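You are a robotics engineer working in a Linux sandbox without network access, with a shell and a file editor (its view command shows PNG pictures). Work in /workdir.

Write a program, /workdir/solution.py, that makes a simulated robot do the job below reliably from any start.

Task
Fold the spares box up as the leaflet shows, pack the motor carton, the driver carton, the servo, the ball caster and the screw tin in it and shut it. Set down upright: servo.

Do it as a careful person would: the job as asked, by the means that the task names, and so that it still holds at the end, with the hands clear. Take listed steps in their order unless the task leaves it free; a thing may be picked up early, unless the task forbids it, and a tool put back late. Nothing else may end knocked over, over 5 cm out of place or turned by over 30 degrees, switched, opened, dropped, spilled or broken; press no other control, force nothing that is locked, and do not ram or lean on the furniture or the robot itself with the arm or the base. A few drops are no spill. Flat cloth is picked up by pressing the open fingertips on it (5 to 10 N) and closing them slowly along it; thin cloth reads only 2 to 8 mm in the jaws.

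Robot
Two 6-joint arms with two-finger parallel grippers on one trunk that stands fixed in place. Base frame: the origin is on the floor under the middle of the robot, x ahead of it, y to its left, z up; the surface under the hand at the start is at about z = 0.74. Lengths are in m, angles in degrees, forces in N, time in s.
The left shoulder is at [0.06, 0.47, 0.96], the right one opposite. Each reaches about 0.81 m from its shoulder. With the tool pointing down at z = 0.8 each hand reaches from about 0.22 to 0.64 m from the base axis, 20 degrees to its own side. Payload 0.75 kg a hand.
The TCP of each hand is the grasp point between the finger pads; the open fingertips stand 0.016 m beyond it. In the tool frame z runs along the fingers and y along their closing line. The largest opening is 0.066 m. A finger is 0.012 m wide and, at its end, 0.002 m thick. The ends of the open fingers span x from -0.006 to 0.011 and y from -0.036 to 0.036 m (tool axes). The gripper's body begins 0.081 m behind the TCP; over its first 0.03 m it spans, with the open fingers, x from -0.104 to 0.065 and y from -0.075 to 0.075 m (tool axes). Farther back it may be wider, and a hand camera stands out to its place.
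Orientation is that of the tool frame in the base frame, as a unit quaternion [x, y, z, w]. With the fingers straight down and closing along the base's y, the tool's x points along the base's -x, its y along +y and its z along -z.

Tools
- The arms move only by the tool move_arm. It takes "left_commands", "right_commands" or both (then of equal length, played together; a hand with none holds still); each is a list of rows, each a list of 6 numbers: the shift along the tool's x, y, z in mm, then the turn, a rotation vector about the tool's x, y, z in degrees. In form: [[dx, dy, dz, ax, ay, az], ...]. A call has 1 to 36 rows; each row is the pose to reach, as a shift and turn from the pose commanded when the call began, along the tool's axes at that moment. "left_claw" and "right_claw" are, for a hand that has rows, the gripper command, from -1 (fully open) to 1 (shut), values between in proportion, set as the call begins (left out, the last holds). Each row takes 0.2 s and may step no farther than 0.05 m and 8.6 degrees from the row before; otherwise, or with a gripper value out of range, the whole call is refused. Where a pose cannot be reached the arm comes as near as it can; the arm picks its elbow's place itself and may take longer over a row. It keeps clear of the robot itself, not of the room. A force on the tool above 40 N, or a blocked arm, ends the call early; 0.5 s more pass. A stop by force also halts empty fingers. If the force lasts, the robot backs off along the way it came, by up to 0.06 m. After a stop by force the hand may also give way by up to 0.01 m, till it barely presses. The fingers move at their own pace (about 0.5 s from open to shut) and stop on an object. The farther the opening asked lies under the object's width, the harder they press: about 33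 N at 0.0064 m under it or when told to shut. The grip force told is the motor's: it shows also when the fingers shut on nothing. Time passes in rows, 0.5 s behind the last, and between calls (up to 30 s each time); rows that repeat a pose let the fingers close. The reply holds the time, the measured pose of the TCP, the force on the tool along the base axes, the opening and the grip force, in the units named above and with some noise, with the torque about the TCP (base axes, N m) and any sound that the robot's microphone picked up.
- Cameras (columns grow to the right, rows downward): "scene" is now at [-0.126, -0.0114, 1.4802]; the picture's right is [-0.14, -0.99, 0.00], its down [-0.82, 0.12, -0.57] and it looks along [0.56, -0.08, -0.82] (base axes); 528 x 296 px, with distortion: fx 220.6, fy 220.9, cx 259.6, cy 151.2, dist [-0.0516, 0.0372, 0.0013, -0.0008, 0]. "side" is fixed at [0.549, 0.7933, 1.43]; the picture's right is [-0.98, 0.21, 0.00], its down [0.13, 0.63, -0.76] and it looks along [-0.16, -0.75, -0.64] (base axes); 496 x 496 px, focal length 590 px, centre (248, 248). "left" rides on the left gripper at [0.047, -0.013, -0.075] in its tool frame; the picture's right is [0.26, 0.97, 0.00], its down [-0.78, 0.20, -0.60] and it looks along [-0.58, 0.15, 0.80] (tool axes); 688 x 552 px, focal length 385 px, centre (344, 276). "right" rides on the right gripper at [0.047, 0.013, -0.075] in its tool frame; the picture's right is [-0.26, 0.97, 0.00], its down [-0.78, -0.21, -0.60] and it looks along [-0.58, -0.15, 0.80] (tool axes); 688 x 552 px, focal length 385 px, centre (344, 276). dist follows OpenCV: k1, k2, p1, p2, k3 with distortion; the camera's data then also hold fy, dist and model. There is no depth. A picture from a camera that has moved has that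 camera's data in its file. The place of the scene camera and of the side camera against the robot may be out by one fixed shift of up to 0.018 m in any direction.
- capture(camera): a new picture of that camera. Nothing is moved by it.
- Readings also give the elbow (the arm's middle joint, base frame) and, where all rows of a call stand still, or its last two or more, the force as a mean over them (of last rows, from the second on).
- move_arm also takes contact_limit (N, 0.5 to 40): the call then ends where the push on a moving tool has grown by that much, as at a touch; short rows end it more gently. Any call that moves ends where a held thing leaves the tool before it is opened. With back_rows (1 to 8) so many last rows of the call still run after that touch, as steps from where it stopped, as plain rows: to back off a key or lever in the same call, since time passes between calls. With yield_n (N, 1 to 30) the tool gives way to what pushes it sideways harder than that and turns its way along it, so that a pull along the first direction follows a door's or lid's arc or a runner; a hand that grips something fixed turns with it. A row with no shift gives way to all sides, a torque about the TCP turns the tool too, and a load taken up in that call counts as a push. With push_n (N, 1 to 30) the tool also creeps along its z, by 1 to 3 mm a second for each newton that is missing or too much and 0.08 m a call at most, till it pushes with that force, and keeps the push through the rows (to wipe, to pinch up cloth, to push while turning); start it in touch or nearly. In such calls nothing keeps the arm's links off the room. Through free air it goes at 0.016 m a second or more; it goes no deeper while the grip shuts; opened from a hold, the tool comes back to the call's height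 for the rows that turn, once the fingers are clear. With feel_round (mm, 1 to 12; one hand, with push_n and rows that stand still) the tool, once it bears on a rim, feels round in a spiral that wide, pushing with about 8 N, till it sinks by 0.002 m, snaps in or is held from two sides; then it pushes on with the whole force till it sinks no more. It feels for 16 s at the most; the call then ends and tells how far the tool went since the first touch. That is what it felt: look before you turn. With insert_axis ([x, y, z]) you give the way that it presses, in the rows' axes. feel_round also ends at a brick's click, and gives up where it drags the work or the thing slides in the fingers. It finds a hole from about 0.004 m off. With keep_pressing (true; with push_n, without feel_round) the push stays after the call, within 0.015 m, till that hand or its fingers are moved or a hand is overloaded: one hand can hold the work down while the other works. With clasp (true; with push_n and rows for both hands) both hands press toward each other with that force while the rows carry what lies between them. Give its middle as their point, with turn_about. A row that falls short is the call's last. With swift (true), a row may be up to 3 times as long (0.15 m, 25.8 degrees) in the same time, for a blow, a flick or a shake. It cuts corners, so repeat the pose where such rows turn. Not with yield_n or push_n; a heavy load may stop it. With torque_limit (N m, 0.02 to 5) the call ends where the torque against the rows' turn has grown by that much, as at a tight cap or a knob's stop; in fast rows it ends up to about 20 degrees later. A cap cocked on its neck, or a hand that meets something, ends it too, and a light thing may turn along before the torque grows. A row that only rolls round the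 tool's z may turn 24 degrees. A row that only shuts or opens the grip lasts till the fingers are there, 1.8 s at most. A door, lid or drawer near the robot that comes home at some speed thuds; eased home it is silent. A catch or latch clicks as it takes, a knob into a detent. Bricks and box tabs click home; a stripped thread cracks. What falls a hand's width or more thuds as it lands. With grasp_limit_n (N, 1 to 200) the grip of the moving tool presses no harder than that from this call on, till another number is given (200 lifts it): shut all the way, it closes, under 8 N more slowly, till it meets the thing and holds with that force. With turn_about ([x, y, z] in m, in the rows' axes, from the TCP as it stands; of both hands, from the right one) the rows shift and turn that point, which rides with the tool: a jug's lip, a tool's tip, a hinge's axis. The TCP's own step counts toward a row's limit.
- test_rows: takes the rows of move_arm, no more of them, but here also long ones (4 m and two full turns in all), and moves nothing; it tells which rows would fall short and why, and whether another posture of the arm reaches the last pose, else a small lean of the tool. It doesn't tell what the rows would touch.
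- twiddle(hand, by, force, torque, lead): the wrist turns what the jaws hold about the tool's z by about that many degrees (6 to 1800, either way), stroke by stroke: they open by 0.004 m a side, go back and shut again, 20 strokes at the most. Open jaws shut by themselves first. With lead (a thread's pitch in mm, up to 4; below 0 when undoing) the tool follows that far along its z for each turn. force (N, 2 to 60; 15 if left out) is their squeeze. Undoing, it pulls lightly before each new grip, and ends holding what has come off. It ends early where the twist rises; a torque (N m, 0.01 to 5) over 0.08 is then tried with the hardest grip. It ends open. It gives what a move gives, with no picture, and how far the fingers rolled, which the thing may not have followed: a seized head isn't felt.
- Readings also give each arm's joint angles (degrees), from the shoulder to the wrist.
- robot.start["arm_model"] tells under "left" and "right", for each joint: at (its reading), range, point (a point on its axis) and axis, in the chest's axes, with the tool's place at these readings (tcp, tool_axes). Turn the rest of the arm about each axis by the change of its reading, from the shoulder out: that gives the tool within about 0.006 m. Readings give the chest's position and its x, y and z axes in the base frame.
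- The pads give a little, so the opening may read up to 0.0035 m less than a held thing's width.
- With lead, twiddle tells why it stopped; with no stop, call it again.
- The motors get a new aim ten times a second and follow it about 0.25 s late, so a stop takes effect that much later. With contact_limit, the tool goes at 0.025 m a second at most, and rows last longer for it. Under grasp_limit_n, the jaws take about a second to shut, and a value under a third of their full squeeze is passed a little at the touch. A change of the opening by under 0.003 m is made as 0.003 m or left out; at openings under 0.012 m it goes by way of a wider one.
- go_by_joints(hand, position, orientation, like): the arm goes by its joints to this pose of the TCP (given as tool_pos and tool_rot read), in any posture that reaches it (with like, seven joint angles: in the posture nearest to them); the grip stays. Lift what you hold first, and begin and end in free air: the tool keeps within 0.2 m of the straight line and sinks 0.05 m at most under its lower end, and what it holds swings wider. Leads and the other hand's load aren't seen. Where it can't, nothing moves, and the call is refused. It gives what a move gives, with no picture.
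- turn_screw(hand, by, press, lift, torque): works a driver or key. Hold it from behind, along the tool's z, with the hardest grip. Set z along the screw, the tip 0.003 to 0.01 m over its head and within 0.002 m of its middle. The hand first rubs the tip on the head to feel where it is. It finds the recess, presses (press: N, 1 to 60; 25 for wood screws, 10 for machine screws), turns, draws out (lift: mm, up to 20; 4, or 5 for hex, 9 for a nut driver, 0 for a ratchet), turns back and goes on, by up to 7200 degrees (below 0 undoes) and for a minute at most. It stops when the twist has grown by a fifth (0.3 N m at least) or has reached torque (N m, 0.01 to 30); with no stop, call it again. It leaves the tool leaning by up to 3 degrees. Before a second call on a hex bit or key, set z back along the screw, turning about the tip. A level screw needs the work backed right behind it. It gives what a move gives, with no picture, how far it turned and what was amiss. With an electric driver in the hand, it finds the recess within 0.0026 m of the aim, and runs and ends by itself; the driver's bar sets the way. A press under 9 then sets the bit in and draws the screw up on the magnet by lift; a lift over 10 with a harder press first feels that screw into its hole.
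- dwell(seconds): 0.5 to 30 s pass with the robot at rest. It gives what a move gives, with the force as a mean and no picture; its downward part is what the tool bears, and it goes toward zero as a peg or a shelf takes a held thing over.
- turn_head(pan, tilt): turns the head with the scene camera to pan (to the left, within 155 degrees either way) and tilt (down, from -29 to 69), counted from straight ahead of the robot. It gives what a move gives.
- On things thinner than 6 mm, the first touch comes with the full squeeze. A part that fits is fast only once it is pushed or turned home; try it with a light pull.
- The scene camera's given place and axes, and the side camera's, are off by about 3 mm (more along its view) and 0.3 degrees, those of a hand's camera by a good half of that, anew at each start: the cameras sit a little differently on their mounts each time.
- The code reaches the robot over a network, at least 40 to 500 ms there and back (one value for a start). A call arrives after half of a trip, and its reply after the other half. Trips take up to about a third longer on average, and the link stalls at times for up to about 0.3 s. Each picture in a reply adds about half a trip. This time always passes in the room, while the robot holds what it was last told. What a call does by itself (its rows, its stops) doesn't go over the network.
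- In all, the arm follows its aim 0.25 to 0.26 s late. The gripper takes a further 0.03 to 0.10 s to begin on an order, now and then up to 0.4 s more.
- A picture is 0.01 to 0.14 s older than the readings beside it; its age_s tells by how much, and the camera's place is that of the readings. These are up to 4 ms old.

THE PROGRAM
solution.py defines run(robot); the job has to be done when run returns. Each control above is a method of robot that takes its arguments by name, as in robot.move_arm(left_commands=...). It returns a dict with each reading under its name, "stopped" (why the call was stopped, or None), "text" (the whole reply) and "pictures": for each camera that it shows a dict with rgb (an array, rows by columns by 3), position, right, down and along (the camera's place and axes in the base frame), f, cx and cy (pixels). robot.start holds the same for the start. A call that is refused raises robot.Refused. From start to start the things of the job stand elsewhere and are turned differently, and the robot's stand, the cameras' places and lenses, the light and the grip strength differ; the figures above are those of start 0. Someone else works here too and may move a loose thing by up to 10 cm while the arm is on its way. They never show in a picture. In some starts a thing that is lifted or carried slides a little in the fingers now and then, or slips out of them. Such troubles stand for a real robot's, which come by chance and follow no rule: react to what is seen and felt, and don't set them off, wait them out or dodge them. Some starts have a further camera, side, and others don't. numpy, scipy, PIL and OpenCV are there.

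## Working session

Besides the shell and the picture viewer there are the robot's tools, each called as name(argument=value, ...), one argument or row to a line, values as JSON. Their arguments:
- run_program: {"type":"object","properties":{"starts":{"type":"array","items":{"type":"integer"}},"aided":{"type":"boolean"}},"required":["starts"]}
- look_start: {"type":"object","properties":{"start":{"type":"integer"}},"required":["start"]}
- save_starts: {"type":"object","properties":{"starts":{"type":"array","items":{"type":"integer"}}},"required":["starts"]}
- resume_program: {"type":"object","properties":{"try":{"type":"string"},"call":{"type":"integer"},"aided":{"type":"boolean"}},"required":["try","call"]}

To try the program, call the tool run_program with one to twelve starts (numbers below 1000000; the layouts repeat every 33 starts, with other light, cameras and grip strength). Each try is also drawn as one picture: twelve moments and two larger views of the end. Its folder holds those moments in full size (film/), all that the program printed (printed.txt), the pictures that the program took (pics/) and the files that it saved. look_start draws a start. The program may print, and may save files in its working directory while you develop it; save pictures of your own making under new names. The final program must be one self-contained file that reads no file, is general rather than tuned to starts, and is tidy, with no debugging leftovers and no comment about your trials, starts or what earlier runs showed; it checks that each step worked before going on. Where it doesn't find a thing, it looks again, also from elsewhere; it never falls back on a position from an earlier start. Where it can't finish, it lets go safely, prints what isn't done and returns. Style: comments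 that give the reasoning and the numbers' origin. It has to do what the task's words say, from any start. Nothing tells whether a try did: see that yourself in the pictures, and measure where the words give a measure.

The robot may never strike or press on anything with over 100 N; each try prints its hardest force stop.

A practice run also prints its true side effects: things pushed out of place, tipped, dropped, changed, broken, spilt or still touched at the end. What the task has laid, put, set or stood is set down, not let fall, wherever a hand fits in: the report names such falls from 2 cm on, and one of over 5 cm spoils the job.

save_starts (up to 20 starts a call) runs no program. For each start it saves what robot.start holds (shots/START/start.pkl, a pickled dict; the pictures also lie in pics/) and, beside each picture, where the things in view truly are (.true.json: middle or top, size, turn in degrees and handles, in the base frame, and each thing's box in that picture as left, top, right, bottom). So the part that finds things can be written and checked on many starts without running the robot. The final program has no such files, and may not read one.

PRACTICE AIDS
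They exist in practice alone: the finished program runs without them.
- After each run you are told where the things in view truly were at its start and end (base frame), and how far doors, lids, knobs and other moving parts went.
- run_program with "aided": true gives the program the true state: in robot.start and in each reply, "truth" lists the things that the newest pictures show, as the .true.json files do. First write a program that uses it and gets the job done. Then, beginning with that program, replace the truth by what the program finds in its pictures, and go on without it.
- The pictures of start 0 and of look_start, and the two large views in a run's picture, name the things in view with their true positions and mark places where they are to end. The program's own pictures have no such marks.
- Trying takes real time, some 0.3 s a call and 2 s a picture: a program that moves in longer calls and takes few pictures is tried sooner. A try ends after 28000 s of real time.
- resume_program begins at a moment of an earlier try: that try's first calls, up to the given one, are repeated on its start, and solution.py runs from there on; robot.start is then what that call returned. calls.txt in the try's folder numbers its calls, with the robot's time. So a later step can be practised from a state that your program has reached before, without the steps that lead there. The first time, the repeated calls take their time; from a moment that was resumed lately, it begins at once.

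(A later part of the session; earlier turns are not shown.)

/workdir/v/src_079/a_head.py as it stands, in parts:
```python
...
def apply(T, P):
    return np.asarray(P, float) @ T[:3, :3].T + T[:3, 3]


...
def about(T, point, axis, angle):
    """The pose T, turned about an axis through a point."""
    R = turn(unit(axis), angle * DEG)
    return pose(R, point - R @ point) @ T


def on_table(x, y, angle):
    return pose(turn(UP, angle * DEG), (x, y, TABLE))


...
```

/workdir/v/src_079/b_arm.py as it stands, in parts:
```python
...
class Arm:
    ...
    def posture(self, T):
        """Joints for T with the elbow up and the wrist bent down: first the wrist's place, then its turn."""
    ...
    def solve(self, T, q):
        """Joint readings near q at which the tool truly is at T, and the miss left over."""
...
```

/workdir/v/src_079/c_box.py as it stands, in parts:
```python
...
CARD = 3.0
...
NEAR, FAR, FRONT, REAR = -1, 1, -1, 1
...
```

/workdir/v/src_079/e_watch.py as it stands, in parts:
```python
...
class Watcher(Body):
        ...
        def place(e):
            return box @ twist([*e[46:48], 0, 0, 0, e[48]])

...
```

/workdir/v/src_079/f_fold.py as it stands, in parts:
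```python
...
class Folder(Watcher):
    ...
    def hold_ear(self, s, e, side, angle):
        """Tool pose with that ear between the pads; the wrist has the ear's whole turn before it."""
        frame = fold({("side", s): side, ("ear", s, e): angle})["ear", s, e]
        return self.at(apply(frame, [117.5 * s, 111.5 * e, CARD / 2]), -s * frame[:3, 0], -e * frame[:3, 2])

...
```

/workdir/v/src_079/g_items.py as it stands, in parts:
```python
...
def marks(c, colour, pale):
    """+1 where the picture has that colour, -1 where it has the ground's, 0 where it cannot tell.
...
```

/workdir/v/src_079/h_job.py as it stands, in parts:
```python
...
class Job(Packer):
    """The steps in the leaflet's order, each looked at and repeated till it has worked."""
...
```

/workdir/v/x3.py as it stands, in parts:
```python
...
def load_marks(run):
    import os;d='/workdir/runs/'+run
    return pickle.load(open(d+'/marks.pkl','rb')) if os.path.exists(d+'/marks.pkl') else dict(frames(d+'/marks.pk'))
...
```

```bash
cd /workdir/v; cat dry.py; echo ------; cat t_dry.py; echo -----; cat t_reach.py; echo ----; cat x3.py
```

```text
import sys; sys.path.insert(0,'/workdir/v')
from chk import *
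st=pickle.load(open('/workdir/shots/15/start.pkl','rb'))
class R0:
    start=st
    def dwell(s,**k): pass
class D(Job):
    def __init__(s):
        s.arms={h:Arm(st,h) for h in HANDS};s.angles={n:0 for n in CREASES};s.robot=R0();s.cl={};s.miss=0;s.leaf=0.545
        s.ground=np.maximum(np.clip(1.9*(GRID[...,0]-0.54),0,0.3)*(GRID[...,1]>-0.05),PLATFORM);s.box=on_table(.39,.17,0)
        for h in HANDS: s.jump(h,pose(tool_axes([0.1,0,-1],V),[0.33,0.5*s.arms[h].side,1.02]))
    def take(s,r): pass
    def note(s,*a): pass
    def cap(s,*a): pass
    def has_moved(s): return False
    def view(s,n): raise StopIteration
    def look(s,*a,**k):
        try: Job.look(s,*a,**k)
        except StopIteration: pass
    def chk(s,hs):
        merge(s.cl,clearances(s.arms,{h:s.arms[h].q for h in HANDS},{h:s.arms[h].width for h in HANDS},s.box,s.angles,hs,s.leaf))
    def follow(s,paths,step=0.03,claws=None,onward=False,**k):
        for h,P in paths.items():
            a=s.arms[h]
            if claws and h in claws: a.width=claws[h]
            L=line(a.now,P,0.03,10*DEG)
            for i,T in enumerate(L):
                q0=a.q;a.q,m=a.solve(T,a.q);s.miss=max(s.miss,m)
                merge(s.cl,{h[0]+':jumpdeg':45-abs(a.q-q0).max()/DEG})
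                if i%2==0 or i==len(L)-1: s.chk([h])
            a.goal=P[-1]
        return True
    def press(s,h,poses,push=(0,0,0),most=0,claws=None,**k): s.follow({h:poses},claws=claws);return push
    def settle(s,h,T,**k): s.follow({h:[T]})
    def jump(s,h,T):
        a=s.arms[h];q0=a.q;q1,m=a.solve(T,a.posture(T));s.miss=max(s.miss,m);a.goal=T
        for q in np.linspace(q0,q1,6)[1:]:
            a.q=q;c=clearances(s.arms,{g:s.arms[g].q for g in HANDS},{g:s.arms[g].width for g in HANDS},s.box,s.angles,[h],s.leaf)
            merge(s.cl,{'J'+k:v for k,v in c.items() if 'deg' not in k})
    def grip(s,h,w,**k): s.arms[h].width=max(w,0.003) if w!=0.013 else 0.038
    def done(s,tag,skip=(),lim=15):
        t=brief({k:v for k,v in s.cl.items() if not any(k.endswith('-'+x) for x in tuple(skip)) and not k.endswith('fing-floor') and (k[0]=='J' or 'fing' not in k)},lim)
        print(' ',tag,'MISS %.0f'%(s.miss*1000) if s.miss>0.001 else '',t);s.cl={};s.miss=0
d=D()
def place(x,y,a): d.box=on_table(x,y,a)
def test(tag,ws={},**P):
    qs={};ms=''
    for h,T in P.items():
        a=d.arms[h];qs[h],m=a.solve(T,a.posture(T))
        if m>0.001: ms+=' MISS %s %.0f'%(h,m*1000)
    c=clearances(d.arms,qs,{h:ws.get(h,0) for h in P},d.box,d.angles,list(P))
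    print(tag,ms,' '.join(h[0]+str(np.degrees(q).round().astype(int).tolist()) for h,q in qs.items()),'hands=%.0f'%c.get('hands',999),brief(c))
------
from dry import *
s=FAR
for P in ((.378,.15,3),(.386,.13,0),(.386,.17,0),(.37,.17,6)):
    print(P);place(*P);d.angles=dict(FLAT);d.angles['side',NEAR]=80;d.look();d.cl={}
    d.pinch((115.5*s,73.5),V,52.7,-s*V);d.saw((('ear',s,REAR),20,0,1),far=s==FAR);d.done('pinch')
    for k in (24,42): d.tip_side(s);d.saw((('side',s),k,0,1),far=s==FAR);d.done('tip',('floor','back','lid'))
    d.crease_side(s);d.saw((('side',s),80,0,1),far=s==FAR);d.done('crease')
d.angles['ear',NEAR,REAR]=18;A=dict(d.angles)
for P in ((.36,.17,0),(.36,.17,8),(.36,.17,-8),(.345,.17,0),(.345,.17,8),(.36,.19,5)):
    print(P);place(*P);d.angles=dict(A);d.look();d.cl={}
    d.tuck_ears(FAR);d.done('far ears',lim=20)
A=dict(d.angles)
for P in ((.385,.17,0),(.385,.17,8),(.385,.17,-8),(.385,.19,0)):
    print(P);place(*P);d.angles=dict(A);d.look();d.cl={}
    d.tuck_ears(NEAR);d.done('near ears',lim=20)
    d.set_crease(FRONT,('ear',NEAR,REAR),55);d.angles['front']=19;d.look();d.done('set',lim=20)
    d.hold_side(FRONT_PLACE);d.done('hold',lim=20)
print(np.degrees(d.arms['left'].limits).T)
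-----
from x3 import *
import copy
class R0:
    def dwell(s,**k): pass
class D(Job):
    def take(s,r): pass
    def note(s,*a): pass
    def cap(s,*a): pass
    def check_box(s,*a): pass
    def look(s,*a,**k): pass
    def away(s,h): s.jump(h,pose(tool_axes([0.1,0,-1],V),[0.33,0.5*s.arms[h].side,1.02]))
    def go(s,h,T,q):
        a=s.arms[h];a.q,m=a.solve(T,q);s.miss=max(s.miss,m);a.goal=T
        s.sh[h]=min(s.sh.get(h,99),min((a.limits[1,1]-a.q[1])/DEG,(a.q[2]-a.limits[2,0])/DEG))
    def follow(s,paths,claws=None,**k):
        for h,P in paths.items():
            for T in line(s.arms[h].now,P,0.05,15*DEG): s.go(h,T,s.arms[h].q)
        return True
    def press(s,h,poses,push=(0,0,0),**k): s.follow({h:poses});return push
    def settle(s,*a,**k): return True
    def travel(s,h,T): s.jump(h,T)
    def jump(s,h,T): s.go(h,T,s.arms[h].posture(T))
    def grip(s,h,w,**k): s.arms[h].width=0.038 if w==0.013 else max(w,0.008)
    def bring(s,place,slack=1): s.box=on_table(*place)
    def place(s,step): return s.P
def mk(run):
    M=load_marks(run);e=D.__new__(D);e.__dict__.update(M[min(M)]);e.robot=R0();e.firm=set();return e
def A(**k): return k
S78={('side',NEAR):78,('side',FAR):78};EARS={('ear',s,x):80 for s in (-1,1) for x in (-1,1)}
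def sides(s):
    def f(e):
        for a,b in ((0,0),(0,20),(42,15)): e.angles.update({('side',s):a,('ear',s,REAR):b});e.raise_side(s)
    return f
def front(e): e.fold_front()
def set_front(e): e.set_crease(FRONT,('ear',NEAR,REAR),60)
def ears(s): return lambda e: e.tuck_ears(s)
STEPS={('side',NEAR):({},sides(NEAR)),('side',FAR):({('side',NEAR):78},sides(FAR)),('ears',FAR):(S78,ears(FAR)),('ears',NEAR):(S78,ears(NEAR)),'setf':({**S78,**EARS},set_front),
 'front':({**S78,**EARS,'front':17},front),'back':({**EARS,**TRAY},lambda e:e.raise_back()),('wing',NEAR):({**EARS,**TRAY,'back':35},lambda e:e.fold_wing(NEAR)),
 ('wing',FAR):({**EARS,**TRAY,'back':35},lambda e:e.fold_wing(FAR)),'flap':({**EARS,**TRAY,'back':35},lambda e:e.fold_flap()),'pack':({**EARS,**TRAY,'back':35,'flap':62},lambda e:e.close())}
def test(e,step,P):
    e.angles={**FLAT,**STEPS[step][0]};e.P=P;e.box=on_table(*P);e.firm=set();e.clicks=0;e.lid_tried=False
    e.miss=0;e.sh={}
    for h in HANDS: e.away(h)
    STEPS[step][1](e);return '%s%s'%('MISS%.0f '%(1000*e.miss) if e.miss>0.001 else '',' '.join('%s%.0f'%(h[0],v) for h,v in e.sh.items()))
if __name__=='__main__':
    e=mk('063_start164');print(e.edge,np.degrees(e.arms['left'].limits).T.round())
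    for step in STEPS:
        x,y,a,inset=PLACES[('ears',NEAR) if step=='setf' else step]
        print(step,'%.3f>%.3f'%(x,max(x,e.edge+inset)),' | '.join(test(e,step,(xx,y,a)) for xx in (x,x+0.008,max(x,e.edge+inset),max(x,e.edge+inset)+0.008)))
----
from chk import *
from x2 import NAMES,QUIET
import traceback,time
Top=Job if 'Job' in globals() else Folder
class X(Top):
    """logs against the truth when aided; keeps all pictures"""
    def __init__(s,robot):
        s.f=open('log.txt','w',buffering=1);s.n=-1;s.shots=[];s.tang={};s.tthings={};s.gauge=np.eye(4);s.last={};s.fresh=[];s.marks={}
        s.t0=time.time();Top.__init__(s,robot)
    def p(s,*a): print(s.n,*a,file=s.f)
    def truth(s,r):
        for t in r.get('truth',[]):
            s.tthings[t['name']]=t
            if 'now' in t and t['name'][11:] in NAMES: s.tang[NAMES[t['name'][11:]]]=t['now']
        s.fresh=r.get('truth',[])
    def take(s,r):
        s.n+=1;s.truth(r)
        for l in r['text'].split('\n'):
            if not l.startswith(QUIET+('taken',)): s.p('#',l[:200])
        if r.get('stopped') and getattr(s,'verbose',0): s.p('STOP',repr(r['stopped']),[k for k in r if 'sound' in k or 'heard' in k])
        Top.take(s,r);s.reply=r
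        for h,a in s.arms.items(): a.force=np.array(r.get(h+'_mean force',r[h+'_contact_force']),float)
        if r.get('stopped') and 'held thing' not in r['stopped']: s.note('stop L','left');s.note('stop R','right')
        return r
    def tbox(s):
        if 'spares box' not in s.tthings: return None
        b=s.tthings['spares box'];A=[(0,0)];B=[b['centre'][:2]];yaw=b['yaw']
        piv={'front wall':(0,-.0765),'back wall':(0,.0765),'left side':(-.0915,0),'right side':(.0915,0)}
        for t in s.fresh:
            if t['name'][11:] in piv and 'pivot' in t: A.append(piv[t['name'][11:]]);B.append(t['pivot'][:2])
        A=np.array(A,float);B=np.array(B);a=A-A.mean(0);b=B-B.mean(0)
        if np.ptp(A,axis=0).max()>0.1: yaw=(np.degrees(np.arctan2((a[:,0]*b[:,1]-a[:,1]*b[:,0]).sum(),(a*b).sum()))+yaw)/2
        R=turn(UP,yaw*DEG);return pose(R,[*(B.mean(0)-R[:2,:2]@A.mean(0)),TABLE])
    def shot(s,name):
        s.flush();r=s.robot.capture(camera=name);s.n+=1;s.truth(r);pic=r['pictures'][name]
        s.shots.append(dict(n=s.n,cam=name,pic=pic,q={h:s.arms[h].q for h in HANDS},w={h:s.arms[h].width for h in HANDS},ang=dict(s.tang),things=dict(s.tthings),tbox=s.tbox(),gauge=s.gauge,box=s.box,angles=dict(s.angles)))
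        return r
    def picture(s,name): return s.shot(name)['pictures'][name]
    def view(s,name,*a):
        v=Top.view(s,name,*a);s.shots[-1]['camera']=v.camera.copy();return v
    def cap(s,*cams):
        for c in cams:
            if c!='side' or s.has_side: s.shot(c)
    def boxerr(s):
        T=s.tbox()
        if T is None: return ''
        d=inv(s.gauge@T)@s.box;return 'err(%.1f %.1f %.1f)'%(*d[:2,3]*1000,rotvec(d)[2]/DEG)
    def look(s,ranges,far=False,close=True):
        t=time.time();Top.look(s,ranges,far=far,close=close);s.shots[-1]['ranges']=ranges;s.shots[-1]['hand']=close
        s.p('look',s.boxerr(),' '.join('%s=%.0f%s'%(nm(k),v,'/%.0f'%s.tang[k] if k in s.tang else '') for k,v in s.angles.items() if k in ranges or abs(v-s.tang.get(k,v))>2.5),'(%.3f %.3f %.0f)'%(*s.box[:2,3],rotvec(s.box)[2]/DEG))
        if getattr(s,'cheat',0):
            for k,v in s.tang.items():
                if abs(v-s.angles[k])>6 and any(NAMES.get(t['name'][11:])==k for t in s.fresh): s.angles[k]=v
    def swing(s,h,q,depth=3):
        if depth<3: s.p('split',h,depth)
        Top.swing(s,h,q,depth)
    def report(s,sightings,misses):
        s.p('calib',' '.join('%s%.1f'%(g[0][0],np.linalg.norm(m)) for g,m in zip(sightings,misses)),s.boxerr(),'t%.0f'%(time.time()-s.t0))
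        if s.tbox() is not None: s.gauge=s.box@inv(s.tbox())
        s.sightings=sightings
    def note(s,tag,h=None):
        o=''
        if 'spares box' in s.tthings: b=s.tthings['spares box'];o='(%.3f %.3f %.0f%s)'%(*b['centre'][:2],b['yaw'],' t%s'%b['tilt'] if b['tilt'] else '')
        if h: a=s.arms[h];o+=' tip%s F%s w%.1f'%(s.where(h).round().astype(int).tolist(),a.force.round().astype(int).tolist(),a.width*1000)
        s.p(tag,o,' '.join('%s=%.0f'%(nm(k),v) for k,v in s.tang.items() if abs(v-s.last.get(k,0))>0.9))
        s.last={k:(v if abs(v-s.last.get(k,0))>0.9 else s.last.get(k,0)) for k,v in s.tang.items()}
    def tell(s):
        T=s.tbox()
        if T is not None: s.p('things',' '.join('%s%s%s'%(n[:5],(apply(inv(T),s.tthings[n]['centre'])*1000).round().astype(int).tolist(),' t%s'%s.tthings[n]['tilt'] if s.tthings[n].get('tilt') else '') for n in THINGS if n in s.tthings).replace(', ',','))
    def withdraw(s):
        Top.withdraw(s);s.tell()
    def state(s): return {k:v for k,v in s.__dict__.items() if k not in ('f','robot','shots','marks','reply')}
    def mark(s,tag):
        pickle.dump((s.n,s.state()),open('marks.pk','ab'));s.p('MARK',tag,'t%.0f'%(time.time()-s.t0))
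    def save(s):
        s.flush()
    def flush(s):
        for h in s.shots: pickle.dump({**h,'pic':{**h['pic'],'rgb':cv2.imencode('.png',h['pic']['rgb'],[cv2.IMWRITE_PNG_COMPRESSION,1])[1]}},open('shots.pk','ab'))
        s.shots.clear()
def frames(f):
    f=open(f,'rb')
    while f.peek(1): yield pickle.load(f)
def load_shots(run,keep=lambda h:True):
    import os;d='/workdir/runs/'+run
    if os.path.exists(d+'/shots.pkl'): return [h for h in pickle.load(open(d+'/shots.pkl','rb')) if keep(h)]
    out=[];B={}
    for h in frames(d+'/shots.pk'):
        if h['cam'] not in B: B[h['cam']]=table_colour({'rgb':cv2.imdecode(h['pic']['rgb'],1)})
        if keep(h): out.append({**h,'brown':B[h['cam']],'pic':{**h['pic'],'rgb':cv2.imdecode(h['pic']['rgb'],1)}})
    return out
def load_marks(run):
    import os;d='/workdir/runs/'+run
    return pickle.load(open(d+'/marks.pkl','rb')) if os.path.exists(d+'/marks.pkl') else dict(frames(d+'/marks.pk'))
def runner(f,resume=None):
    def run(robot):
        if resume:
            e=X.__new__(X);e.__dict__.update(load_marks(resume[0])[resume[1]])
            e.f=open('log.txt','w',buffering=1);e.robot=robot;e.shots=[];e.marks={};e.t0=time.time();e.reply=robot.start;e.load=getattr(e,'load',None);e.clicks=getattr(e,'clicks',0);e.things=getattr(e,'things',{});e.packed=getattr(e,'packed',set());e.firm=getattr(e,'firm',set());e.lid_tried=getattr(e,'lid_tried',False);e.aside=getattr(e,'aside',0);e.shapes={n:LYING[n] if n in LYING and getattr(e,'shapes',THINGS)[n].period==360 and getattr(e,'shapes',THINGS)[n].patch is None else THINGS[n] for n in THINGS}
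        else: e=X(robot);e.has_side='side' in robot.start['pictures']
        try: f(e)
        except Exception: print(" | ".join(l.strip()[-60:] for l in traceback.format_exc().split("\n") if "File" in l and "src" in l)[-300:],traceback.format_exc().strip().split("\n")[-1][:300],file=e.f)
        e.p('END t%.0f cpu%.0f'%(time.time()-e.t0,time.process_time()));e.save()
    return run

def whole(e,first=0,last=99):
    if getattr(e,'seam',None) is None: e.calibrate();e.mark('calibrated')
    for k,(text,step,doubts) in enumerate(e.steps()):
        if first<=k<=last: e.do(step,doubts);e.mark('%d %s'%(k,text))
    e.withdraw();e.cap('side','scene');e.note('end');e.p({nm(k):round(v) for k,v in e.tang.items()})

def replay(e,s):
    """the View that the program made of a kept shot"""
    v=View(s['pic'],s['brown'],s['camera'])
    if s['cam'] in HANDS:
        arm=e.arms[s['cam']];fingers=hand_points(arm.actual(s['q'][s['cam']]),s['w'][s['cam']])[:-len(HULL)].reshape(2,-1,3)
        for f in fingers: cv2.fillConvexPoly(v.rgb,cv2.convexHull(v.project(f).round().astype(np.int32)),(0.01,)*3)
    return v

def resync(e,box=None,**angles):
    """after resuming at a call that is not a mark (hands in free air)"""
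    e.take(e.robot.start)
    for h in HANDS: e.swing(h,e.arms[h].q)
    if box is not None: e.box=on_table(*box)
    e.angles.update(angles)
def fine(e,tag,h='right'):
    a=e.arms[h];b=e.tthings['spares box'];T=inv(e.box)@a.now
    e.p(tag,'f%.1f r%.1f i%.1f'%tuple(e.tang[k] for k in ('front','rim','inner')),'w%.1f'%(a.width*1000),e.where(h).round(1),a.force.round(),'lean%.1f'%(np.arctan2(-T[1,2],-T[2,2])/DEG),'g%.0f'%e.reply[h+'_grip_force'],'(%.3f %.3f %.0f t%s)'%(*b['centre'][:2],b['yaw'],b['tilt']))
```

```bash
cd /workdir; cat src/e_watch.py; sed -n 420,520p src/f_fold.py
```

```text
# ---------------------------------------------------------------- knowing where things are

# Views for the calibration: place on the blank, distance, lean back and aside, roll. They
# were picked by covariance analysis to leave about 0.6 mm at the fingertips during the work.
POSTURES = ((0, 0.3, 10, 0, 50), (0.04, 0.35, 10, -25, 100), (0.08, 0.3, 60, -25, 100),
            (0, 0.35, 45, -45, -50), (0.08, 0.35, 10, -45, 0), (0, 0.25, 60, 0, -150),
            (0.08, 0.3, 10, 25, -100), (0, 0.3, -10, 25, -50), (0.08, 0.3, -10, 45, 50),
            (0.08, 0.25, 10, 45, 150), (0.08, 0.35, 30, 25, 50))
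ITEM_HEIGHT = 0.032     # of the tallest loose thing, which may stand anywhere
FLAT = dict.fromkeys(CREASES, 0.0)
# Corners of the gripper's slide and of its two cameras (tool frame), from the hand's pictures.
HULL = np.array([(x, y, z) for xs, ys, zs in (((-35, 0, 35), range(-78, 79, 26), (-112, -75)),
                                              ((-120, -88, -55), (-22, 0, 22), (-150, -95)),
                                              ((65,), (-28, 28), (-100, -78)))
                 for x in xs for y in ys for z in zs]) / 1000
PLATFORM = np.where(GRID[..., 0] < 0.19, 0.1, 0)      # the robot's own, beside the table


def hand_points(T, width=OPEN):
    """Points on the hand's outside. The fingers widen by 0.026 m over their 0.076 m."""
    fingers = [(x + k * flare, side * (width / 2 + y * (0.002 + k * 0.026)), 0.016 - k * 0.076)
               for side in (-1, 1) for k in (0, 0.15, 0.3, 0.5, 0.75, 1)
               for x, flare in ((0, -0.034), (0.01, 0.018)) for y in (0, 1)]
    return apply(T, np.vstack([fingers, HULL]))


def stated(picture):
    """The camera's pose as the picture gives it."""
    axes = np.stack([picture[k] for k in ("right", "down", "along")], 1)
    return pose(Rot.from_matrix(axes).as_matrix(), picture["position"])


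class Watcher(Body):
    """Calibrates the arms on the flat blank, then keeps track of the box and its creases."""

    def __init__(self, robot):
        super().__init__(robot)
        self.head, self.head_error = None, np.zeros(6)      # the scene camera's stated pose, and its error
        self.browns = {}                # the table's colour to each camera
        self.box, self.angles = None, dict(FLAT)
        self.edge = self.seam = None    # x of the table's near edge; y where it meets the grey bench
        self.plain = self.brown = None  # the cells that are bare, and those of the brown table
        self.last_seen = None           # the cells' colours at the last look
        # Heights over the table. Till it is seen, the leaflet is taken to be as near as can be.
        self.ground = np.maximum(np.clip(2 * (GRID[..., 0] - 0.53), 0, 0.3), PLATFORM)

    def picture(self, name):
        return self.robot.capture(camera=name)["pictures"][name]

    def view(self, name, width=OPEN):
        """A new picture with its camera's true pose; a hand's own fingers are blacked out."""
        if name in HANDS:       # shut fingers would hide much; the wrist settles while they open
            self.grip(name, width, grasp_limit_n=FULL)
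        picture = self.picture(name)
        if name not in self.browns:
            self.browns[name] = table_colour(picture)
        if name == "scene":
            self.head = stated(picture)
            return View(picture, self.browns[name], self.head @ twist(self.head_error), (0.0005, 0.02 * DEG))
        arm = self.arms[name]
        view = View(picture, self.browns[name], arm.camera(arm.q))
        fingers = hand_points(arm.now, arm.width)[:-len(HULL)].reshape(2, -1, 3)
        for finger in fingers:
            outline = cv2.convexHull(view.project(finger).round().astype(np.int32))
            cv2.fillConvexPoly(view.rgb, outline, (0.01,) * 3)
        return view

    def reaches(self, hand, T, bent=14):
        """Whether T is well within reach, with the wrist `bent` enough to turn every way."""
        arm = self.arms[hand]
        q, miss = arm.solve(T, arm.posture(T))
        spare = np.ptp(arm.limits, axis=1) / 2 - abs(q - arm.limits.mean(1))
        return miss < 0.001 and q[4] >= bent * DEG and np.all(spare > np.radians([4, 2, 10, 4, 4, 4]))

    def box_heights(self, spare=4):
        """How high the box stands over each cell, with some cells to spare round it."""
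        card = np.zeros(self.ground.shape, np.float32)
        for P in faces(self.box, self.angles) if self.box is not None else []:
            card = np.maximum(card, grid_cover([P]) * np.float32(P[:, 2].max() - TABLE))
        return cv2.dilate(card, np.ones((2 * spare + 1,) * 2))

    def heights(self, least=ITEM_HEIGHT):
        """How high anything may stand over each cell."""
        return np.maximum(np.maximum(self.ground, least), self.box_heights())

    def room(self, T, heights, width=OPEN):
        """By how much the hand at T clears these heights."""
        P = hand_points(T, width)
        return np.min(P[:, 2] - TABLE - lookup(heights, P))

    def travel(self, hand, T, depth=2):
        """Go by the joints; where that would swing the hand into something, by a point above."""
        arm, heights = self.arms[hand], self.heights()
        way = [arm.actual(q) for q in np.linspace(arm.q, arm.solve(T, arm.posture(T))[0], 13)]
        room = [self.room(W, heights) for W in way]
        worst = int(np.argmin(room))
        if depth and room[worst] < min(0.03, room[0] - 0.004, room[-1] - 0.004):
            inward = unit((arm.shoulder - way[worst][:3, 3]) * (1, 1, 0))
            for k in np.arange(0.04, 0.2, 0.02):
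                via = shifted(way[worst], k * (UP + 0.5 * inward))
                if self.room(via, heights) > 0.05 and self.reaches(hand, via, 0):
                    self.travel(hand, via, depth - 1)
                    self.travel(hand, T, depth - 1)
                    return
        self.jump(hand, T)

    def viewpoint(self, hand, target, distance, back=0, aside=0, roll=0):
        """Tool pose from which the hand's camera sees the target, clear of the fingers; or None.

        The hand leans `back` towards its shoulder and `aside`, and further back if it must.
        """
        arm = self.arms[hand]
        out, heights = unit((target - arm.shoulder) * (1, 1, 0)), self.heights()
        across = np.cross(UP, out)
        for more, farther in sorted(product(range(0, 48, 8), (0, 0.04, 0.08)), key=lambda c: c[0] + 200 * c[1]):
            along = np.tan(min(back + more, 65) * DEG) * out + np.tan(aside * DEG) * across - UP
            R = tool_axes(along, across) @ turn(Z, roll * DEG)
            sight = (distance + farther) * unit([-0.42, 0.11 * arm.side, 0.9])
            T = pose(R, target - R @ (arm.mount[:3, 3] + sight))
            if self.room(T, heights) > 0.035 and self.reaches(hand, T, 0):
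                return T
        return None

    def above(self, T, way=UP, least=0.0):
        """The pose moved that way till the hand is clear of everything."""
        heights = self.heights()
        for k in np.arange(least, 0.2, 0.01):
            if self.room(shifted(T, k * way), heights) > 0.02:
                break
        return shifted(T, k * way)

    def rise(self, hand):
        """Lift the hand clear of everything."""
        T = self.above(self.arms[hand].now)
        if apart(T, self.arms[hand].now)[0] > 0.005:
            self.follow(hand, [T], hold=0, relax=False)

    def away(self, hand):
        """Take the arm out of the other's way and out of the head camera's view of the work."""
        side = self.arms[hand].side
        T = pose(tool_axes([0.1, 0, -1], V), [0.33, 0.5 * side, 1.02])
        if apart(T, self.arms[hand].now)[0] > 0.03:
            self.rise(hand)
            self.travel(hand, T)

    def find_blank(self):
        """Search all that the arms can reach, with the head in several directions. Returns the view."""
        for pan, tilt in ((5, 55), (20, 50), (-10, 60)):
            self.take(self.robot.turn_head(pan=pan, tilt=tilt))
            view = self.view("scene")
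            score, box = search(view, on_table(0.42, 0.12, 0), FLAT, 0.3, range(-60, 61, 3))
            if score > 0.55:
                self.box = fit([view], box, FLAT, (0.006, 2 * DEG), {})[0]
                return view
        raise GiveUp("the flat blank is not to be seen")

    def sighting(self, name, view):
        """The camera's pose against the flat blank and the matrix that weighs its error, if enough shows."""
        view.spread = np.repeat([0.012, 2.5 * DEG], 3)
        _, _, count, cov = fit([view], self.box, FLAT, (1e-6, 1e-6), {})
        if count < 70:
            return []
        weight = np.linalg.inv(np.linalg.cholesky(cov[3:, 3:] / 4 + np.diag(np.repeat([2e-4, 4e-4], 3) ** 2)))
        return [(name, self.head if name == "scene" else self.arms[name].q, inv(self.box) @ view.camera, weight)]

    def adjust(self, sightings, box):
        """Find the errors of arms and head, and the blank's place, that explain all sightings
        (Gauss-Newton). Returns each sighting's miss, in units of its own spread."""
        spread = np.r_[Arm.SPREAD, Arm.SPREAD, [0.009] * 3, [0.3 * DEG] * 3, 0.03, 0.03, 0.1]
        own = {"left": np.arange(20), "right": np.arange(20, 40), "scene": np.arange(40, 46)}

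        def place(e):
            return box @ twist([*e[46:48], 0, 0, 0, e[48]])

        def miss(x, name, reading, seen, weight):
            e = x * spread
            errors = e[own[name]]
            camera = reading @ twist(errors) if name == "scene" else self.arms[name].camera(reading, errors)
            E = inv(place(e) @ seen) @ camera
            return weight @ np.r_[E[:3, 3], rotvec(E)]

        x, nudge = np.zeros(len(spread)), 1e-4 * np.eye(len(spread))
        for k in range(5):
            misses = np.array([miss(x, *s) for s in sightings])
            H, g = np.eye(len(x)), x.copy()
            for s, r in zip(sightings, misses):
                J = np.zeros((6, len(x)))
                for i in (*own[s[0]], 46, 47, 48):
                    J[:, i] = (miss(x + nudge[i], *s) - r) / 1e-4
                w = 1 if k < 2 else 1 / (1 + r @ r / 36)    # once it is near, outliers count less
                H, g = H + w * J.T @ J, g + w * J.T @ r
            x -= np.linalg.solve(H, g)
        e = x * spread
        self.box, self.head_error = place(e), e[own["scene"]]
        for hand in HANDS:
            self.arms[hand].errors = e[own[hand]]
        return misses

    def feel_friction(self, hand):
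        """Up and down through free air over the place of work, to learn the joints' lags."""
        T = pose(tool_axes(-UP, V), (0.4, 0.05 * self.arms[hand].side, TABLE + 0.07))
        self.travel(hand, T)
        for height in (0.04, 0) * 4:
            self.follow(hand, [shifted(T, UP * height)], free=True)

    def calibrate(self):
        """Show the flat blank to each hand's camera in postures as varied as the work's."""
        for hand in HANDS:
            self.grip(hand, OPEN)
            self.away(hand)
        for _ in range(3):
            first = self.find_blank()
            box, sightings = self.box, self.sighting("scene", first)
            for hand in HANDS:
                arm = self.arms[hand]
                for k, (v, distance, back, aside, roll) in enumerate(POSTURES):
                    target = apply(self.box, [0, 0.02 + v * arm.side, 0])
                    T = self.viewpoint(hand, target, distance, back, aside * arm.side, roll * arm.side)
                    if T is None:
                        continue
                    self.travel(hand, T)
                    view = self.view(hand)
                    reach = 0.08 if k == 0 else 0.024       # the first view takes out most of the error
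                    found = search(view, self.box, FLAT, reach, np.linspace(-125, 125, 11) * reach)[1]
                    view.camera = self.box @ inv(found) @ view.camera
                    sightings += self.sighting(hand, view)
                    if k % 3 == 0:
                        self.adjust(sightings, box)
                self.feel_friction(hand)
                self.away(hand)
            misses = self.adjust(sightings, box)
            self.report(sightings, misses)
            before = self.box
            view = self.find_blank()
            names = [s[0] for s, m in zip(sightings, misses) if np.linalg.norm(m) < 8]
            # If someone has shifted the blank meanwhile, the sightings do not belong together.
            if apart(before, self.box)[0] < 0.003 and min(map(names.count, HANDS)) >= 5:
                self.map_fixtures(view)
                return
        raise GiveUp("the hands' cameras do not agree about the blank")

    def hidden(self, view):
        """The cells of the table that the box hides in this view."""
        return grid_cover([cast(P, view.camera[:3, 3]) for P in faces(self.box, self.angles)])

    def survey(self, view):
        """Map what is bare of the brown table and of the grey bench to its right. Returns the first."""
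        c, x = view.colours(view.project(GRID)), GRID[..., 0]
        under_box = cv2.dilate(self.hidden(view), np.ones((5, 5))) > 0
        wood = (is_wood(c) & (c[..., 1] > 0.7) | under_box) & (x > 0.24)
        rows = (x[:, 0] > 0.27) & (x[:, 0] < 0.78)
        seam = int(np.argmax(wood[rows].mean(0) > 0.4))
        shade = np.log(c / np.median(c[rows, max(seam - 10, 0):max(seam - 2, 1)], (0, 1)))
        bench = (np.ptp(shade, axis=2) < 0.1) & (abs(shade[..., 1]) < 0.2)
        wood[:, :seam] = bench[:, seam:] = False
        self.seam, self.plain = GRID[0, seam, 1], wood | bench
        self.plain[:, seam - 2:seam + 2] = self.plain[:, seam - 3, None] & self.plain[:, seam + 2, None]
        return wood

    def map_fixtures(self, view):
        """Map what stays where it is: the table's edge, the leaflets and what is on the bench."""
        c, x, y = view.colours(view.project(GRID)), GRID[..., 0], GRID[..., 1]
        wood = self.survey(view)
        self.edge = x[np.argmax(wood[:, y[0] >= self.seam].mean(1) > 0.3), 0]
        # The leaflets face the robot and lean back by 29 degrees, so they rise with the distance.
        white = cv2.morphologyEx(np.uint8(is_card(c) & ~self.plain & (x > 0.5)), cv2.MORPH_CLOSE, np.ones((5, 1)))
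        sheets = cv2.morphologyEx(white, cv2.MORPH_OPEN, np.ones((25, 25)))
        foot = np.float32(np.where(sheets.any(0), x[sheets.argmax(0), 0], 9))[None]
        foot[foot > cv2.erode(foot, np.ones((1, 25))) + 0.014] = 9     # slanting edges are only perspective
        rise = np.clip(1.9 * (x + 0.008 - cv2.erode(foot, np.ones((1, 3)))), 0, 0.3)
        # Farther on the bench stand someone else's things, which are all kept clear of.
        self.ground = np.maximum(np.where(y < self.seam - 0.18, np.maximum(self.ground, 0.05), rise), PLATFORM)
        # Only where the table is known to be brown does white mean card.
        table = cv2.morphologyEx(np.uint8(wood), cv2.MORPH_CLOSE, np.ones((21, 21)))
        self.brown = cv2.erode(table, np.ones((3, 3))) * (rise == 0)
        self.last_seen = c

    def evidence(self, view):
        """For each pixel, +1 for card before the brown table and -1 for the bare table."""
        rims = cv2.findContours(np.uint8(self.brown), cv2.RETR_EXTERNAL, cv2.CHAIN_APPROX_NONE)[0]
        known = view.cover([GRID[r[:, 0, 1], r[:, 0, 0]] for r in rims])
        tint = np.log(view.rgb[..., 2] / view.rgb[..., 0])      # 0.32 where they mix half and half
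        valid = (tint > -0.17) & (tint < 0.75) & (view.rgb[..., 1] > np.interp(tint, [0.1, 0.3], [0.4, 0.85]))
        return np.clip((tint - 0.32) / 0.15, -1, known) * valid

    def look(self, ranges, far=False, close=True):
        """Measure the box, and the creases that may lie anywhere in their `ranges`.

        The head's camera looks across the box, and the left hand's, from `close` by, along it. The
        `far` side wall rises along both lines of sight, unless the hand goes right over it.
        """
        views = []
        if close:
            self.rise("left")
            target = apply(self.box, [0.05 * far, 0.03, 0.02])
            T = self.viewpoint("left", target, 0.42, 12, -10, 40 + 30 * far)
            if T is not None:
                self.travel("left", T)
                views.append(self.view("left"))
        views.append(self.view("scene"))
        box, angles = self.track(views, ranges)
        # Apart from its blurred rim and its shaded outside, little but the red tin may look brown.
        scene, shape = views[-1], faces(box, angles)
        signs = self.evidence(scene)[(cv2.erode(scene.cover(shape), np.ones((3, 3))) > 0) & ~shaded(scene, shape)]
        if not signs.size or np.mean(signs < -0.5) > 0.15 or np.mean(signs > 0.5) < 0.15:
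            raise Upset("the box does not look as it should")
        self.box, self.angles = box, angles
        self.last_seen = scene.colours(scene.project(GRID))

    def track(self, views, ranges):
        """The box's pose and crease angles that agree best with the views."""
        signs, cameras = [self.evidence(v) for v in views], [v.camera for v in views]

        def agreement(box, angles):
            shape = faces(box, angles)
            covered = sum(np.sum(e * v.cover(shape)) for e, v in zip(signs, views))
            # Where the pictures cannot tell, the expected angle wins.
            return covered - 3 * sum(abs(angles[n] - self.angles[n]) for n in ranges)

        def fitted(box, angles, doubt):
            for view, camera in zip(views, cameras):
                view.camera = camera
            loose = {n: doubt if n in ranges else 0.7 for n in CREASES if n in ranges or abs(angles[n]) > 3}
            return fit(views, box, angles, (0.005, 1.5 * DEG), loose)[:2]

        def refine(box):
            # Most of the outline does not depend on the doubtful creases, so the box comes first.
            box, angles = fitted(box, self.angles, 10)
            # The lid rides on the back wall, so these two are also tried together.
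            for names in [("back", "lid")] * ("lid" in ranges) + [(n,) for n in ranges] * 2:
                tried = [[np.clip(angles[n], *ranges[n]), *np.arange(*ranges[n], 4.0 * len(names))] for n in names]
                angles = max([{**angles, **dict(zip(names, a))} for a in product(*tried)],
                             key=lambda a: agreement(box, a))
            found = fitted(box, angles, 3)
            return agreement(*found), found

        score, best = refine(self.box)
        # Someone may have moved the box, or it may have slid under the hand.
        slid = search(views[-1], self.box, best[1], 0.14, range(-36, 37, 3), self.brown)[1]
        gap, turned = apart(slid, best[0])
        if gap > 0.008 or turned > 3 * DEG:
            best = max((score, best), refine(slid), key=lambda found: found[0])[1]
        # A crease that was bent right over comes to rest more repeatably than it can be seen.
        angles = {n: best[1][n] if n in ranges and (a < 60 or abs(best[1][n] - a) > 10) else a
                  for n, a in self.angles.items()}
        return fitted(best[0], angles, 0.7)[0], angles

    def check_box(self, most=40):
        """If many cells show table where the last look had card, someone has shifted the box."""
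        view = self.view("scene")
        bare = is_card(self.last_seen) & is_wood(view.colours(view.project(GRID))) & (self.hidden(view) > 0)
        self.note("bare %d" % bare.sum()) if bare.sum() > 15 else None
        if bare.sum() > most:
            raise Upset("the box has been moved")

    def lift_lid(self):
        """With the right hand holding the front wall, the left one pushes the back wall upright."""
        back, lid = self.angles["back"], self.angles["lid"]
        T = self.behind_lid(back, lid, 12)
        self.rise("left")
        self.travel("left", shifted(T, UP * 0.05 - T[:3, 2] * 0.1))
        self.follow("left", [shifted(T, -T[:3, 2] * 0.07), T], width=0, free=True)
        self.follow("left", [self.behind_lid(b, np.interp(b, [back, back + 25], [lid, max(lid, 12)]))
                             for b in np.linspace(back, 90, 10)], step=0.015)
        self.note("up", "left")

    def stop_box(self):
        """The right hand lets go of the front wall and stands before it, under the lid's path."""
        self.grip("right", 0.024)
        self.follow("right", [shifted(self.arms["right"].now, UP * 0.05)], hold=0)
        self.follow("right", [self.before_front(45, 75), self.before_front(25)], width=0.06)
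        self.follow("right", [self.before_front(4)], step=0.006)
        self.settle("right", self.before_front(3))
        self.note("stop", "right")

    def lower_lid(self):
        """The left hand, astride the hinge, bends the lid over while the right one stops the box."""
        hand, R = "left", self.box[:3, :3]
        if self.angles["lid"] < 25:
            self.lift_lid()
            self.stop_box()
            T = self.arms[hand].goal
            self.follow(hand, [shifted(T, T[:3, 1] * 0.03)], step=0.01, width=0.06)
            way = [self.over_hinge(a, np.interp(a, [15, 50], [12, 0])) for a in np.linspace(20, 54, 8)]
        else:
            # A lid that has been down before stands upright, and the open jaws can come straight from behind.
            self.stop_box()
            way = [shifted(self.over_hinge(54), R @ off) for off in ((0, 0.1, -0.01), (0, 0.02, -0.01), (0, 0, 0))]
            self.come(hand, way[0], 0.06, check=False)
        self.angles["lid"] = 47
        self.follow(hand, way, step=0.006, onward=True)
        self.press(hand, [self.over_hinge(a) for a in (58, 60)], R @ (0, -1, -2), most=10)
        self.note("lid 60", "left")
        if self.where(hand)[2] > apply(inv(self.box) @ self.over_hinge(60), TIP)[2] * 1000 + 8:
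            raise Upset("the jaws have not come astride the hinge")

    def tuck_flap(self):
        """The right hand, astride the lid's front edge, bends the flap in and leads it down."""
        hand, T = "right", self.over_flap(66, 62)
        self.follow(hand, [self.before_front(45, 60), self.at([0, -125, 140], -Z, V), shifted(T, UP * 0.055)],
                    width=0.047)
        self.follow(hand, [T], step=0.008)
        self.note("taken", hand)
        self.cap("side")
        # The left hand leans out of the way and only backs the back wall from here on.
        self.follow("left", [self.at([0, 78.5, 36], lean(0, 60), V, fingertip(1, 0.06))], step=0.01)
        self.note("backing", "left")
        push = (0, 0, -2)
        # The flap's edge passes the rim at 75 degrees. If it lands on it, it is bent in further.
        for flap in (114, 124):
            push = self.press(hand, [self.over_flap(68, flap - a) for a in (34, 18, 6, 0)], push)
            self.cap("side")
            poses = [self.over_flap(a, flap) for a in (71, 74, 77, 79, 79)]
            self.press(hand, poses, push)
            self.cap("side")
            self.note("entered", hand)
            if apply(self.arms[hand].now, TIP)[2] - apply(poses[-1], TIP)[2] < 0.004:
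                break
        # The front finger has to come above the rim before the jaws open, or it would drag the box.
        # The rear one keeps the lid down: from a height of 70 mm there, the flap would spring out.
        self.follow(hand, [self.at([0, -22, 63], lean(0, 3), V, fingertip(1, 0.047))], step=0.008,
                    push=-UP * 2, firm=False, onward=True)

    def press_home(self):
        """Press the lid down with one finger. True if that gets down to the walls' height of 48 mm;
        a flap that lies on the rim keeps it at least a card's thickness higher."""
        hand, push = "right", (0, 0, -3)
        for z in (63, 56, 50, 47, 47):
            push = self.press(hand, [self.on_lid(z)], push, most=14, width=OPEN)
            height = self.where(hand, fingertip(1, OPEN))[2]
            if height > z + 9:
                break
        self.note("home %.1f" % height, hand)
        self.follow(hand, [self.on_lid(90)], step=0.012)
        return height < 50

    def seat_rim(self):
        """Gripping shears the front wall by the play of its tabs; a press on its top levels it."""
        hand, T = "right", self.at([0, -71, 48], lean(0, -5), -U)
        self.come(hand, shifted(T, UP * 0.012), OPEN, check=False)
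        self.follow(hand, [shifted(T, UP * 0.001)], step=0.004)
        self.follow(hand, [T], hold=4, push=-UP * 15)
        self.note("seated", hand)
```

```bash
cd /workdir/v; ls ../runs/*/marks.pk | wc -l; ls ../runs/*/marks.pk | tail -60 | tr '\n' ' '; cat > t_tf.py <<'E'
from x3 import *
import glob
def mk(run):
    M=load_marks(run);e=Job.__new__(Job);e.__dict__.update(M[min(M)]);return e
def roll_q(e,P,ear=(NEAR,REAR),top=60):
    e.box=on_table(*P);a=e.arms['left']
    T=e.hold_ear(*ear,88,90);q=a.posture(T);pt=apply(e.box,[0,-.0765,CARD/2000]);out=[]
    for ang in np.linspace(0,top,12):
        W=about(T,pt,e.box[:3,:3]@U,ang);q,m=a.solve(W,q);out.append((ang,q.copy(),m,W[:3,3]))
    return out
if __name__=='__main__':
    runs=[p.split('/')[-2] for p in sorted(glob.glob('/workdir/runs/*/marks.pk'))][-30:]
    e=mk(runs[0]);print(np.degrees(e.arms['left'].limits).T.round())
    for ang,q,m,p in roll_q(e,(.39,.168,-3)): print('%.0f'%ang,np.degrees(q).round(),'%.1f'%(m*1000),p.round(3))
    for r in runs:
        e=mk(r);P=e.place(('ears',NEAR));o=roll_q(e,P)[-1];o2=roll_q(e,(.39,.168,-3))[-1]
        print(r,np.round(P,3),np.degrees(o[1]).round(),'%.1f'%(o[2]*1000),'|',np.degrees(o2[1]).round(),'%.1f'%(o2[2]*1000))
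E
python t_tf.py
```

```text
117
../runs/069_start149/marks.pk ../runs/069_start150/marks.pk ../runs/069_start154/marks.pk ../runs/069_start197/marks.pk ../runs/071_start155/marks.pk ../runs/071_start156/marks.pk ../runs/071_start157/marks.pk ../runs/071_start158/marks.pk ../runs/071_start159/marks.pk ../runs/071_start160/marks.pk ../runs/071_start161/marks.pk ../runs/071_start162/marks.pk ../runs/071_start163/marks.pk ../runs/071_start165/marks.pk ../runs/071_start166/marks.pk ../runs/071_start167/marks.pk ../runs/072_start127/marks.pk ../runs/072_start130/marks.pk ../runs/072_start132/marks.pk ../runs/072_start134/marks.pk ../runs/072_start136/marks.pk ../runs/072_start137/marks.pk ../runs/072_start158/marks.pk ../runs/072_start163/marks.pk ../runs/074_start1005/marks.pk ../runs/074_start1006/marks.pk ../runs/074_start1007/marks.pk ../runs/074_start1008/marks.pk ../runs/074_start1009/marks.pk ../runs/074_start1010/marks.pk ../runs/074_start1011/marks.pk ../runs/074_start1012/marks.pk ../runs/074_start1013/marks.pk ../runs/074_start1014/marks.pk ../runs/074_start1015/marks.pk ../runs/074_start1016/marks.pk ../runs/076_start1017/marks.pk ../runs/076_start1018/marks.pk ../runs/076_start1019/marks.pk ../runs/076_start1020/marks.pk ../runs/076_start1021/marks.pk ../runs/076_start1022/marks.pk ../runs/076_start1023/marks.pk ../runs/076_start1024/marks.pk ../runs/076_start1025/marks.pk ../runs/076_start1026/marks.pk ../runs/076_start1027/marks.pk ../runs/076_start1028/marks.pk ../runs/077_start1029/marks.pk ../runs/077_start1030/marks.pk ../runs/077_start1031/marks.pk ../runs/077_start1032/marks.pk ../runs/077_start1033/marks.pk ../runs/077_start1034/marks.pk ../runs/078_start1035/marks.pk ../runs/078_start1036/marks.pk ../runs/078_start1037/marks.pk ../runs/078_start1038/marks.pk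 ../runs/078_start1039/marks.pk ../runs/078_start1040/marks.pk [[-175. -104.    2. -175. -105. -175.]
 [ 175.   70.  178.  175.  126.  175.]]
0 [ 39.  22. 119.  -2.  37.  38.] 0.0 [0.344 0.244 0.785]
5 [ 42.  22. 115.  -8.  45.  45.] 0.0 [0.344 0.239 0.799]
11 [ 45.  22. 111. -12.  52.  50.] 0.0 [0.343 0.233 0.813]
16 [ 47.  24. 106. -15.  60.  53.] 0.0 [0.343 0.226 0.825]
22 [ 50.  26. 101. -18.  68.  56.] 0.0 [0.343 0.217 0.838]
27 [ 52.  29.  95. -20.  76.  57.] 0.0 [0.342 0.207 0.849]
33 [ 55.  32.  89. -22.  84.  58.] 0.0 [0.341 0.197 0.859]
38 [ 56.  36.  83. -23.  92.  59.] 0.0 [0.341 0.185 0.868]
44 [ 58.  40.  76. -25. 100.  59.] 0.0 [0.34  0.173 0.876]
49 [ 60.  45.  68. -28. 108.  58.] 0.0 [0.339 0.16  0.883]
55 [ 61.  51.  59. -31. 116.  56.] 0.0 [0.339 0.146 0.889]
60 [ 63.  57.  49. -35. 124.  52.] 0.0 [0.338 0.132 0.893]
074_start1011 [ 0.385  0.17  -5.   ] [ 64.  54.  54. -35. 121.  53.] 0.0 | [ 63.  57.  49. -35. 124.  52.] 0.0
074_start1012 [ 0.385  0.17  -5.   ] [ 64.  54.  54. -35. 121.  56.] 0.0 | [ 63.  57.  49. -35. 124.  55.] 0.0
074_start1013 [ 0.385  0.17  -5.   ] [ 63.  55.  53. -36. 125.  50.] 0.0 | [ 62.  58.  47. -36. 126.  49.] 6.7
074_start1014 [ 0.385  0.17  -5.   ] [ 62.  54.  53. -32. 124.  54.] 0.0 | [ 61.  57.  48. -32. 126.  54.] 6.3
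074_start1015 [ 0.385  0.17  -5.   ] [ 64.  56.  52. -37. 124.  49.] 0.0 | [ 63.  58.  46. -37. 126.  48.] 3.2
074_start1016 [ 0.385  0.17  -5.   ] [ 63.  56.  52. -35. 124.  50.] 0.0 | [ 63.  58.  46. -35. 126.  49.] 2.2
076_start1017 [ 0.385  0.17  -5.   ] [ 65.  55.  54. -36. 120.  56.] 0.0 | [ 64.  57.  48. -36. 123.  56.] 0.0
076_start1018 [ 0.385  0.17  -5.   ] [ 64.  55.  52. -37. 123.  51.] 0.0 | [ 63.  58.  47. -37. 126.  50.] 0.0
076_start1019 [ 0.385  0.17  -5.   ] [ 64.  54.  54. -35. 122.  52.] 0.0 | [ 63.  57.  49. -35. 125.  51.] 0.0
076_start1020 [ 0.385  0.17  -5.   ] [ 64.  54.  54. -34. 122.  55.] 0.0 | [ 63.  57.  49. -34. 125.  54.] 0.0
076_start1021 [ 0.385  0.17  -5.   ] [ 63.  55.  52. -35. 126.  54.] 0.0 | [ 63.  58.  46. -36. 126.  54.] 13.1
076_start1022 [ 0.394  0.183 -5.   ] [ 61.  53.  57. -32. 119.  53.] 0.0 | [ 62.  57.  48. -32. 124.  52.] 0.0
076_start1023 [ 0.385  0.17  -5.   ] [ 65.  55.  53. -35. 121.  54.] 0.0 | [ 64.  57.  48. -35. 124.  53.] 0.0
076_start1024 [ 0.385  0.17  -5.   ] [ 64.  56.  51. -38. 124.  51.] 0.0 | [ 63.  58.  46. -38. 126.  50.] 5.9
076_start1025 [ 0.385  0.17  -5.   ] [ 63.  55.  53. -35. 123.  46.] 0.0 | [ 62.  57.  48. -35. 126.  45.] 0.0
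076_start1026 [ 0.385  0.17  -5.   ] [ 65.  55.  53. -37. 123.  52.] 0.0 | [ 64.  58.  48. -37. 126.  51.] 0.0
076_start1027 [ 0.385  0.17  -5.   ] [ 63.  55.  53. -33. 123.  51.] 0.0 | [ 62.  57.  48. -33. 126.  50.] 0.1
076_start1028 [ 0.385  0.17  -5.   ] [ 63.  54.  55. -32. 121.  52.] 0.0 | [ 62.  57.  50. -32. 124.  52.] 0.0
077_start1029 [ 0.385  0.17  -5.   ] [ 64.  54.  54. -35. 120.  56.] 0.0 | [ 63.  57.  49. -35. 123.  56.] 0.0
077_start1030 [ 0.385  0.17  -5.   ] [ 62.  55.  53. -31. 124.  50.] 0.0 | [ 61.  57.  48. -31. 126.  49.] 3.0
077_start1031 [ 0.385  0.17  -5.   ] [ 63.  55.  54. -34. 124.  54.] 0.0 | [ 62.  57.  48. -34. 126.  54.] 2.1
077_start1032 [ 0.385  0.17  -5.   ] [ 64.  56.  52. -38. 125.  50.] 0.0 | [ 63.  59.  46. -39. 126.  49.] 10.5
077_start1033 [ 0.385  0.17  -5.   ] [ 64.  55.  52. -36. 125.  54.] 0.0 | [ 63.  58.  47. -37. 126.  53.] 9.4
077_start1034 [ 0.385  0.17  -5.   ] [ 64.  55.  54. -35. 122.  53.] 0.0 | [ 63.  57.  48. -35. 125.  52.] 0.0
078_start1035 [ 0.385  0.17  -5.   ] [ 64.  54.  54. -34. 122.  57.] 0.0 | [ 63.  57.  49. -34. 125.  56.] 0.0
078_start1036 [ 0.385  0.17  -5.   ] [ 63.  54.  54. -33. 121.  53.] 0.0 | [ 62.  57.  49. -33. 123.  52.] 0.0
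078_start1037 [ 0.385  0.17  -5.   ] [ 63.  55.  53. -32. 121.  51.] 0.0 | [ 62.  57.  48. -32. 124.  50.] 0.0
078_start1038 [ 0.385  0.17  -5.   ] [ 64.  54.  53. -33. 120.  55.] 0.0 | [ 63.  57.  48. -33. 123.  54.] 0.0
078_start1039 [ 0.385  0.17  -5.   ] [ 64.  55.  54. -34. 122.  53.] 0.0 | [ 63.  57.  49. -34. 125.  52.] 0.0
078_start1040 [ 0.385  0.17  -5.   ] [ 63.  54.  55. -30. 119.  52.] 0.0 | [ 62.  56.  49. -30. 122.  52.] 0.0
```

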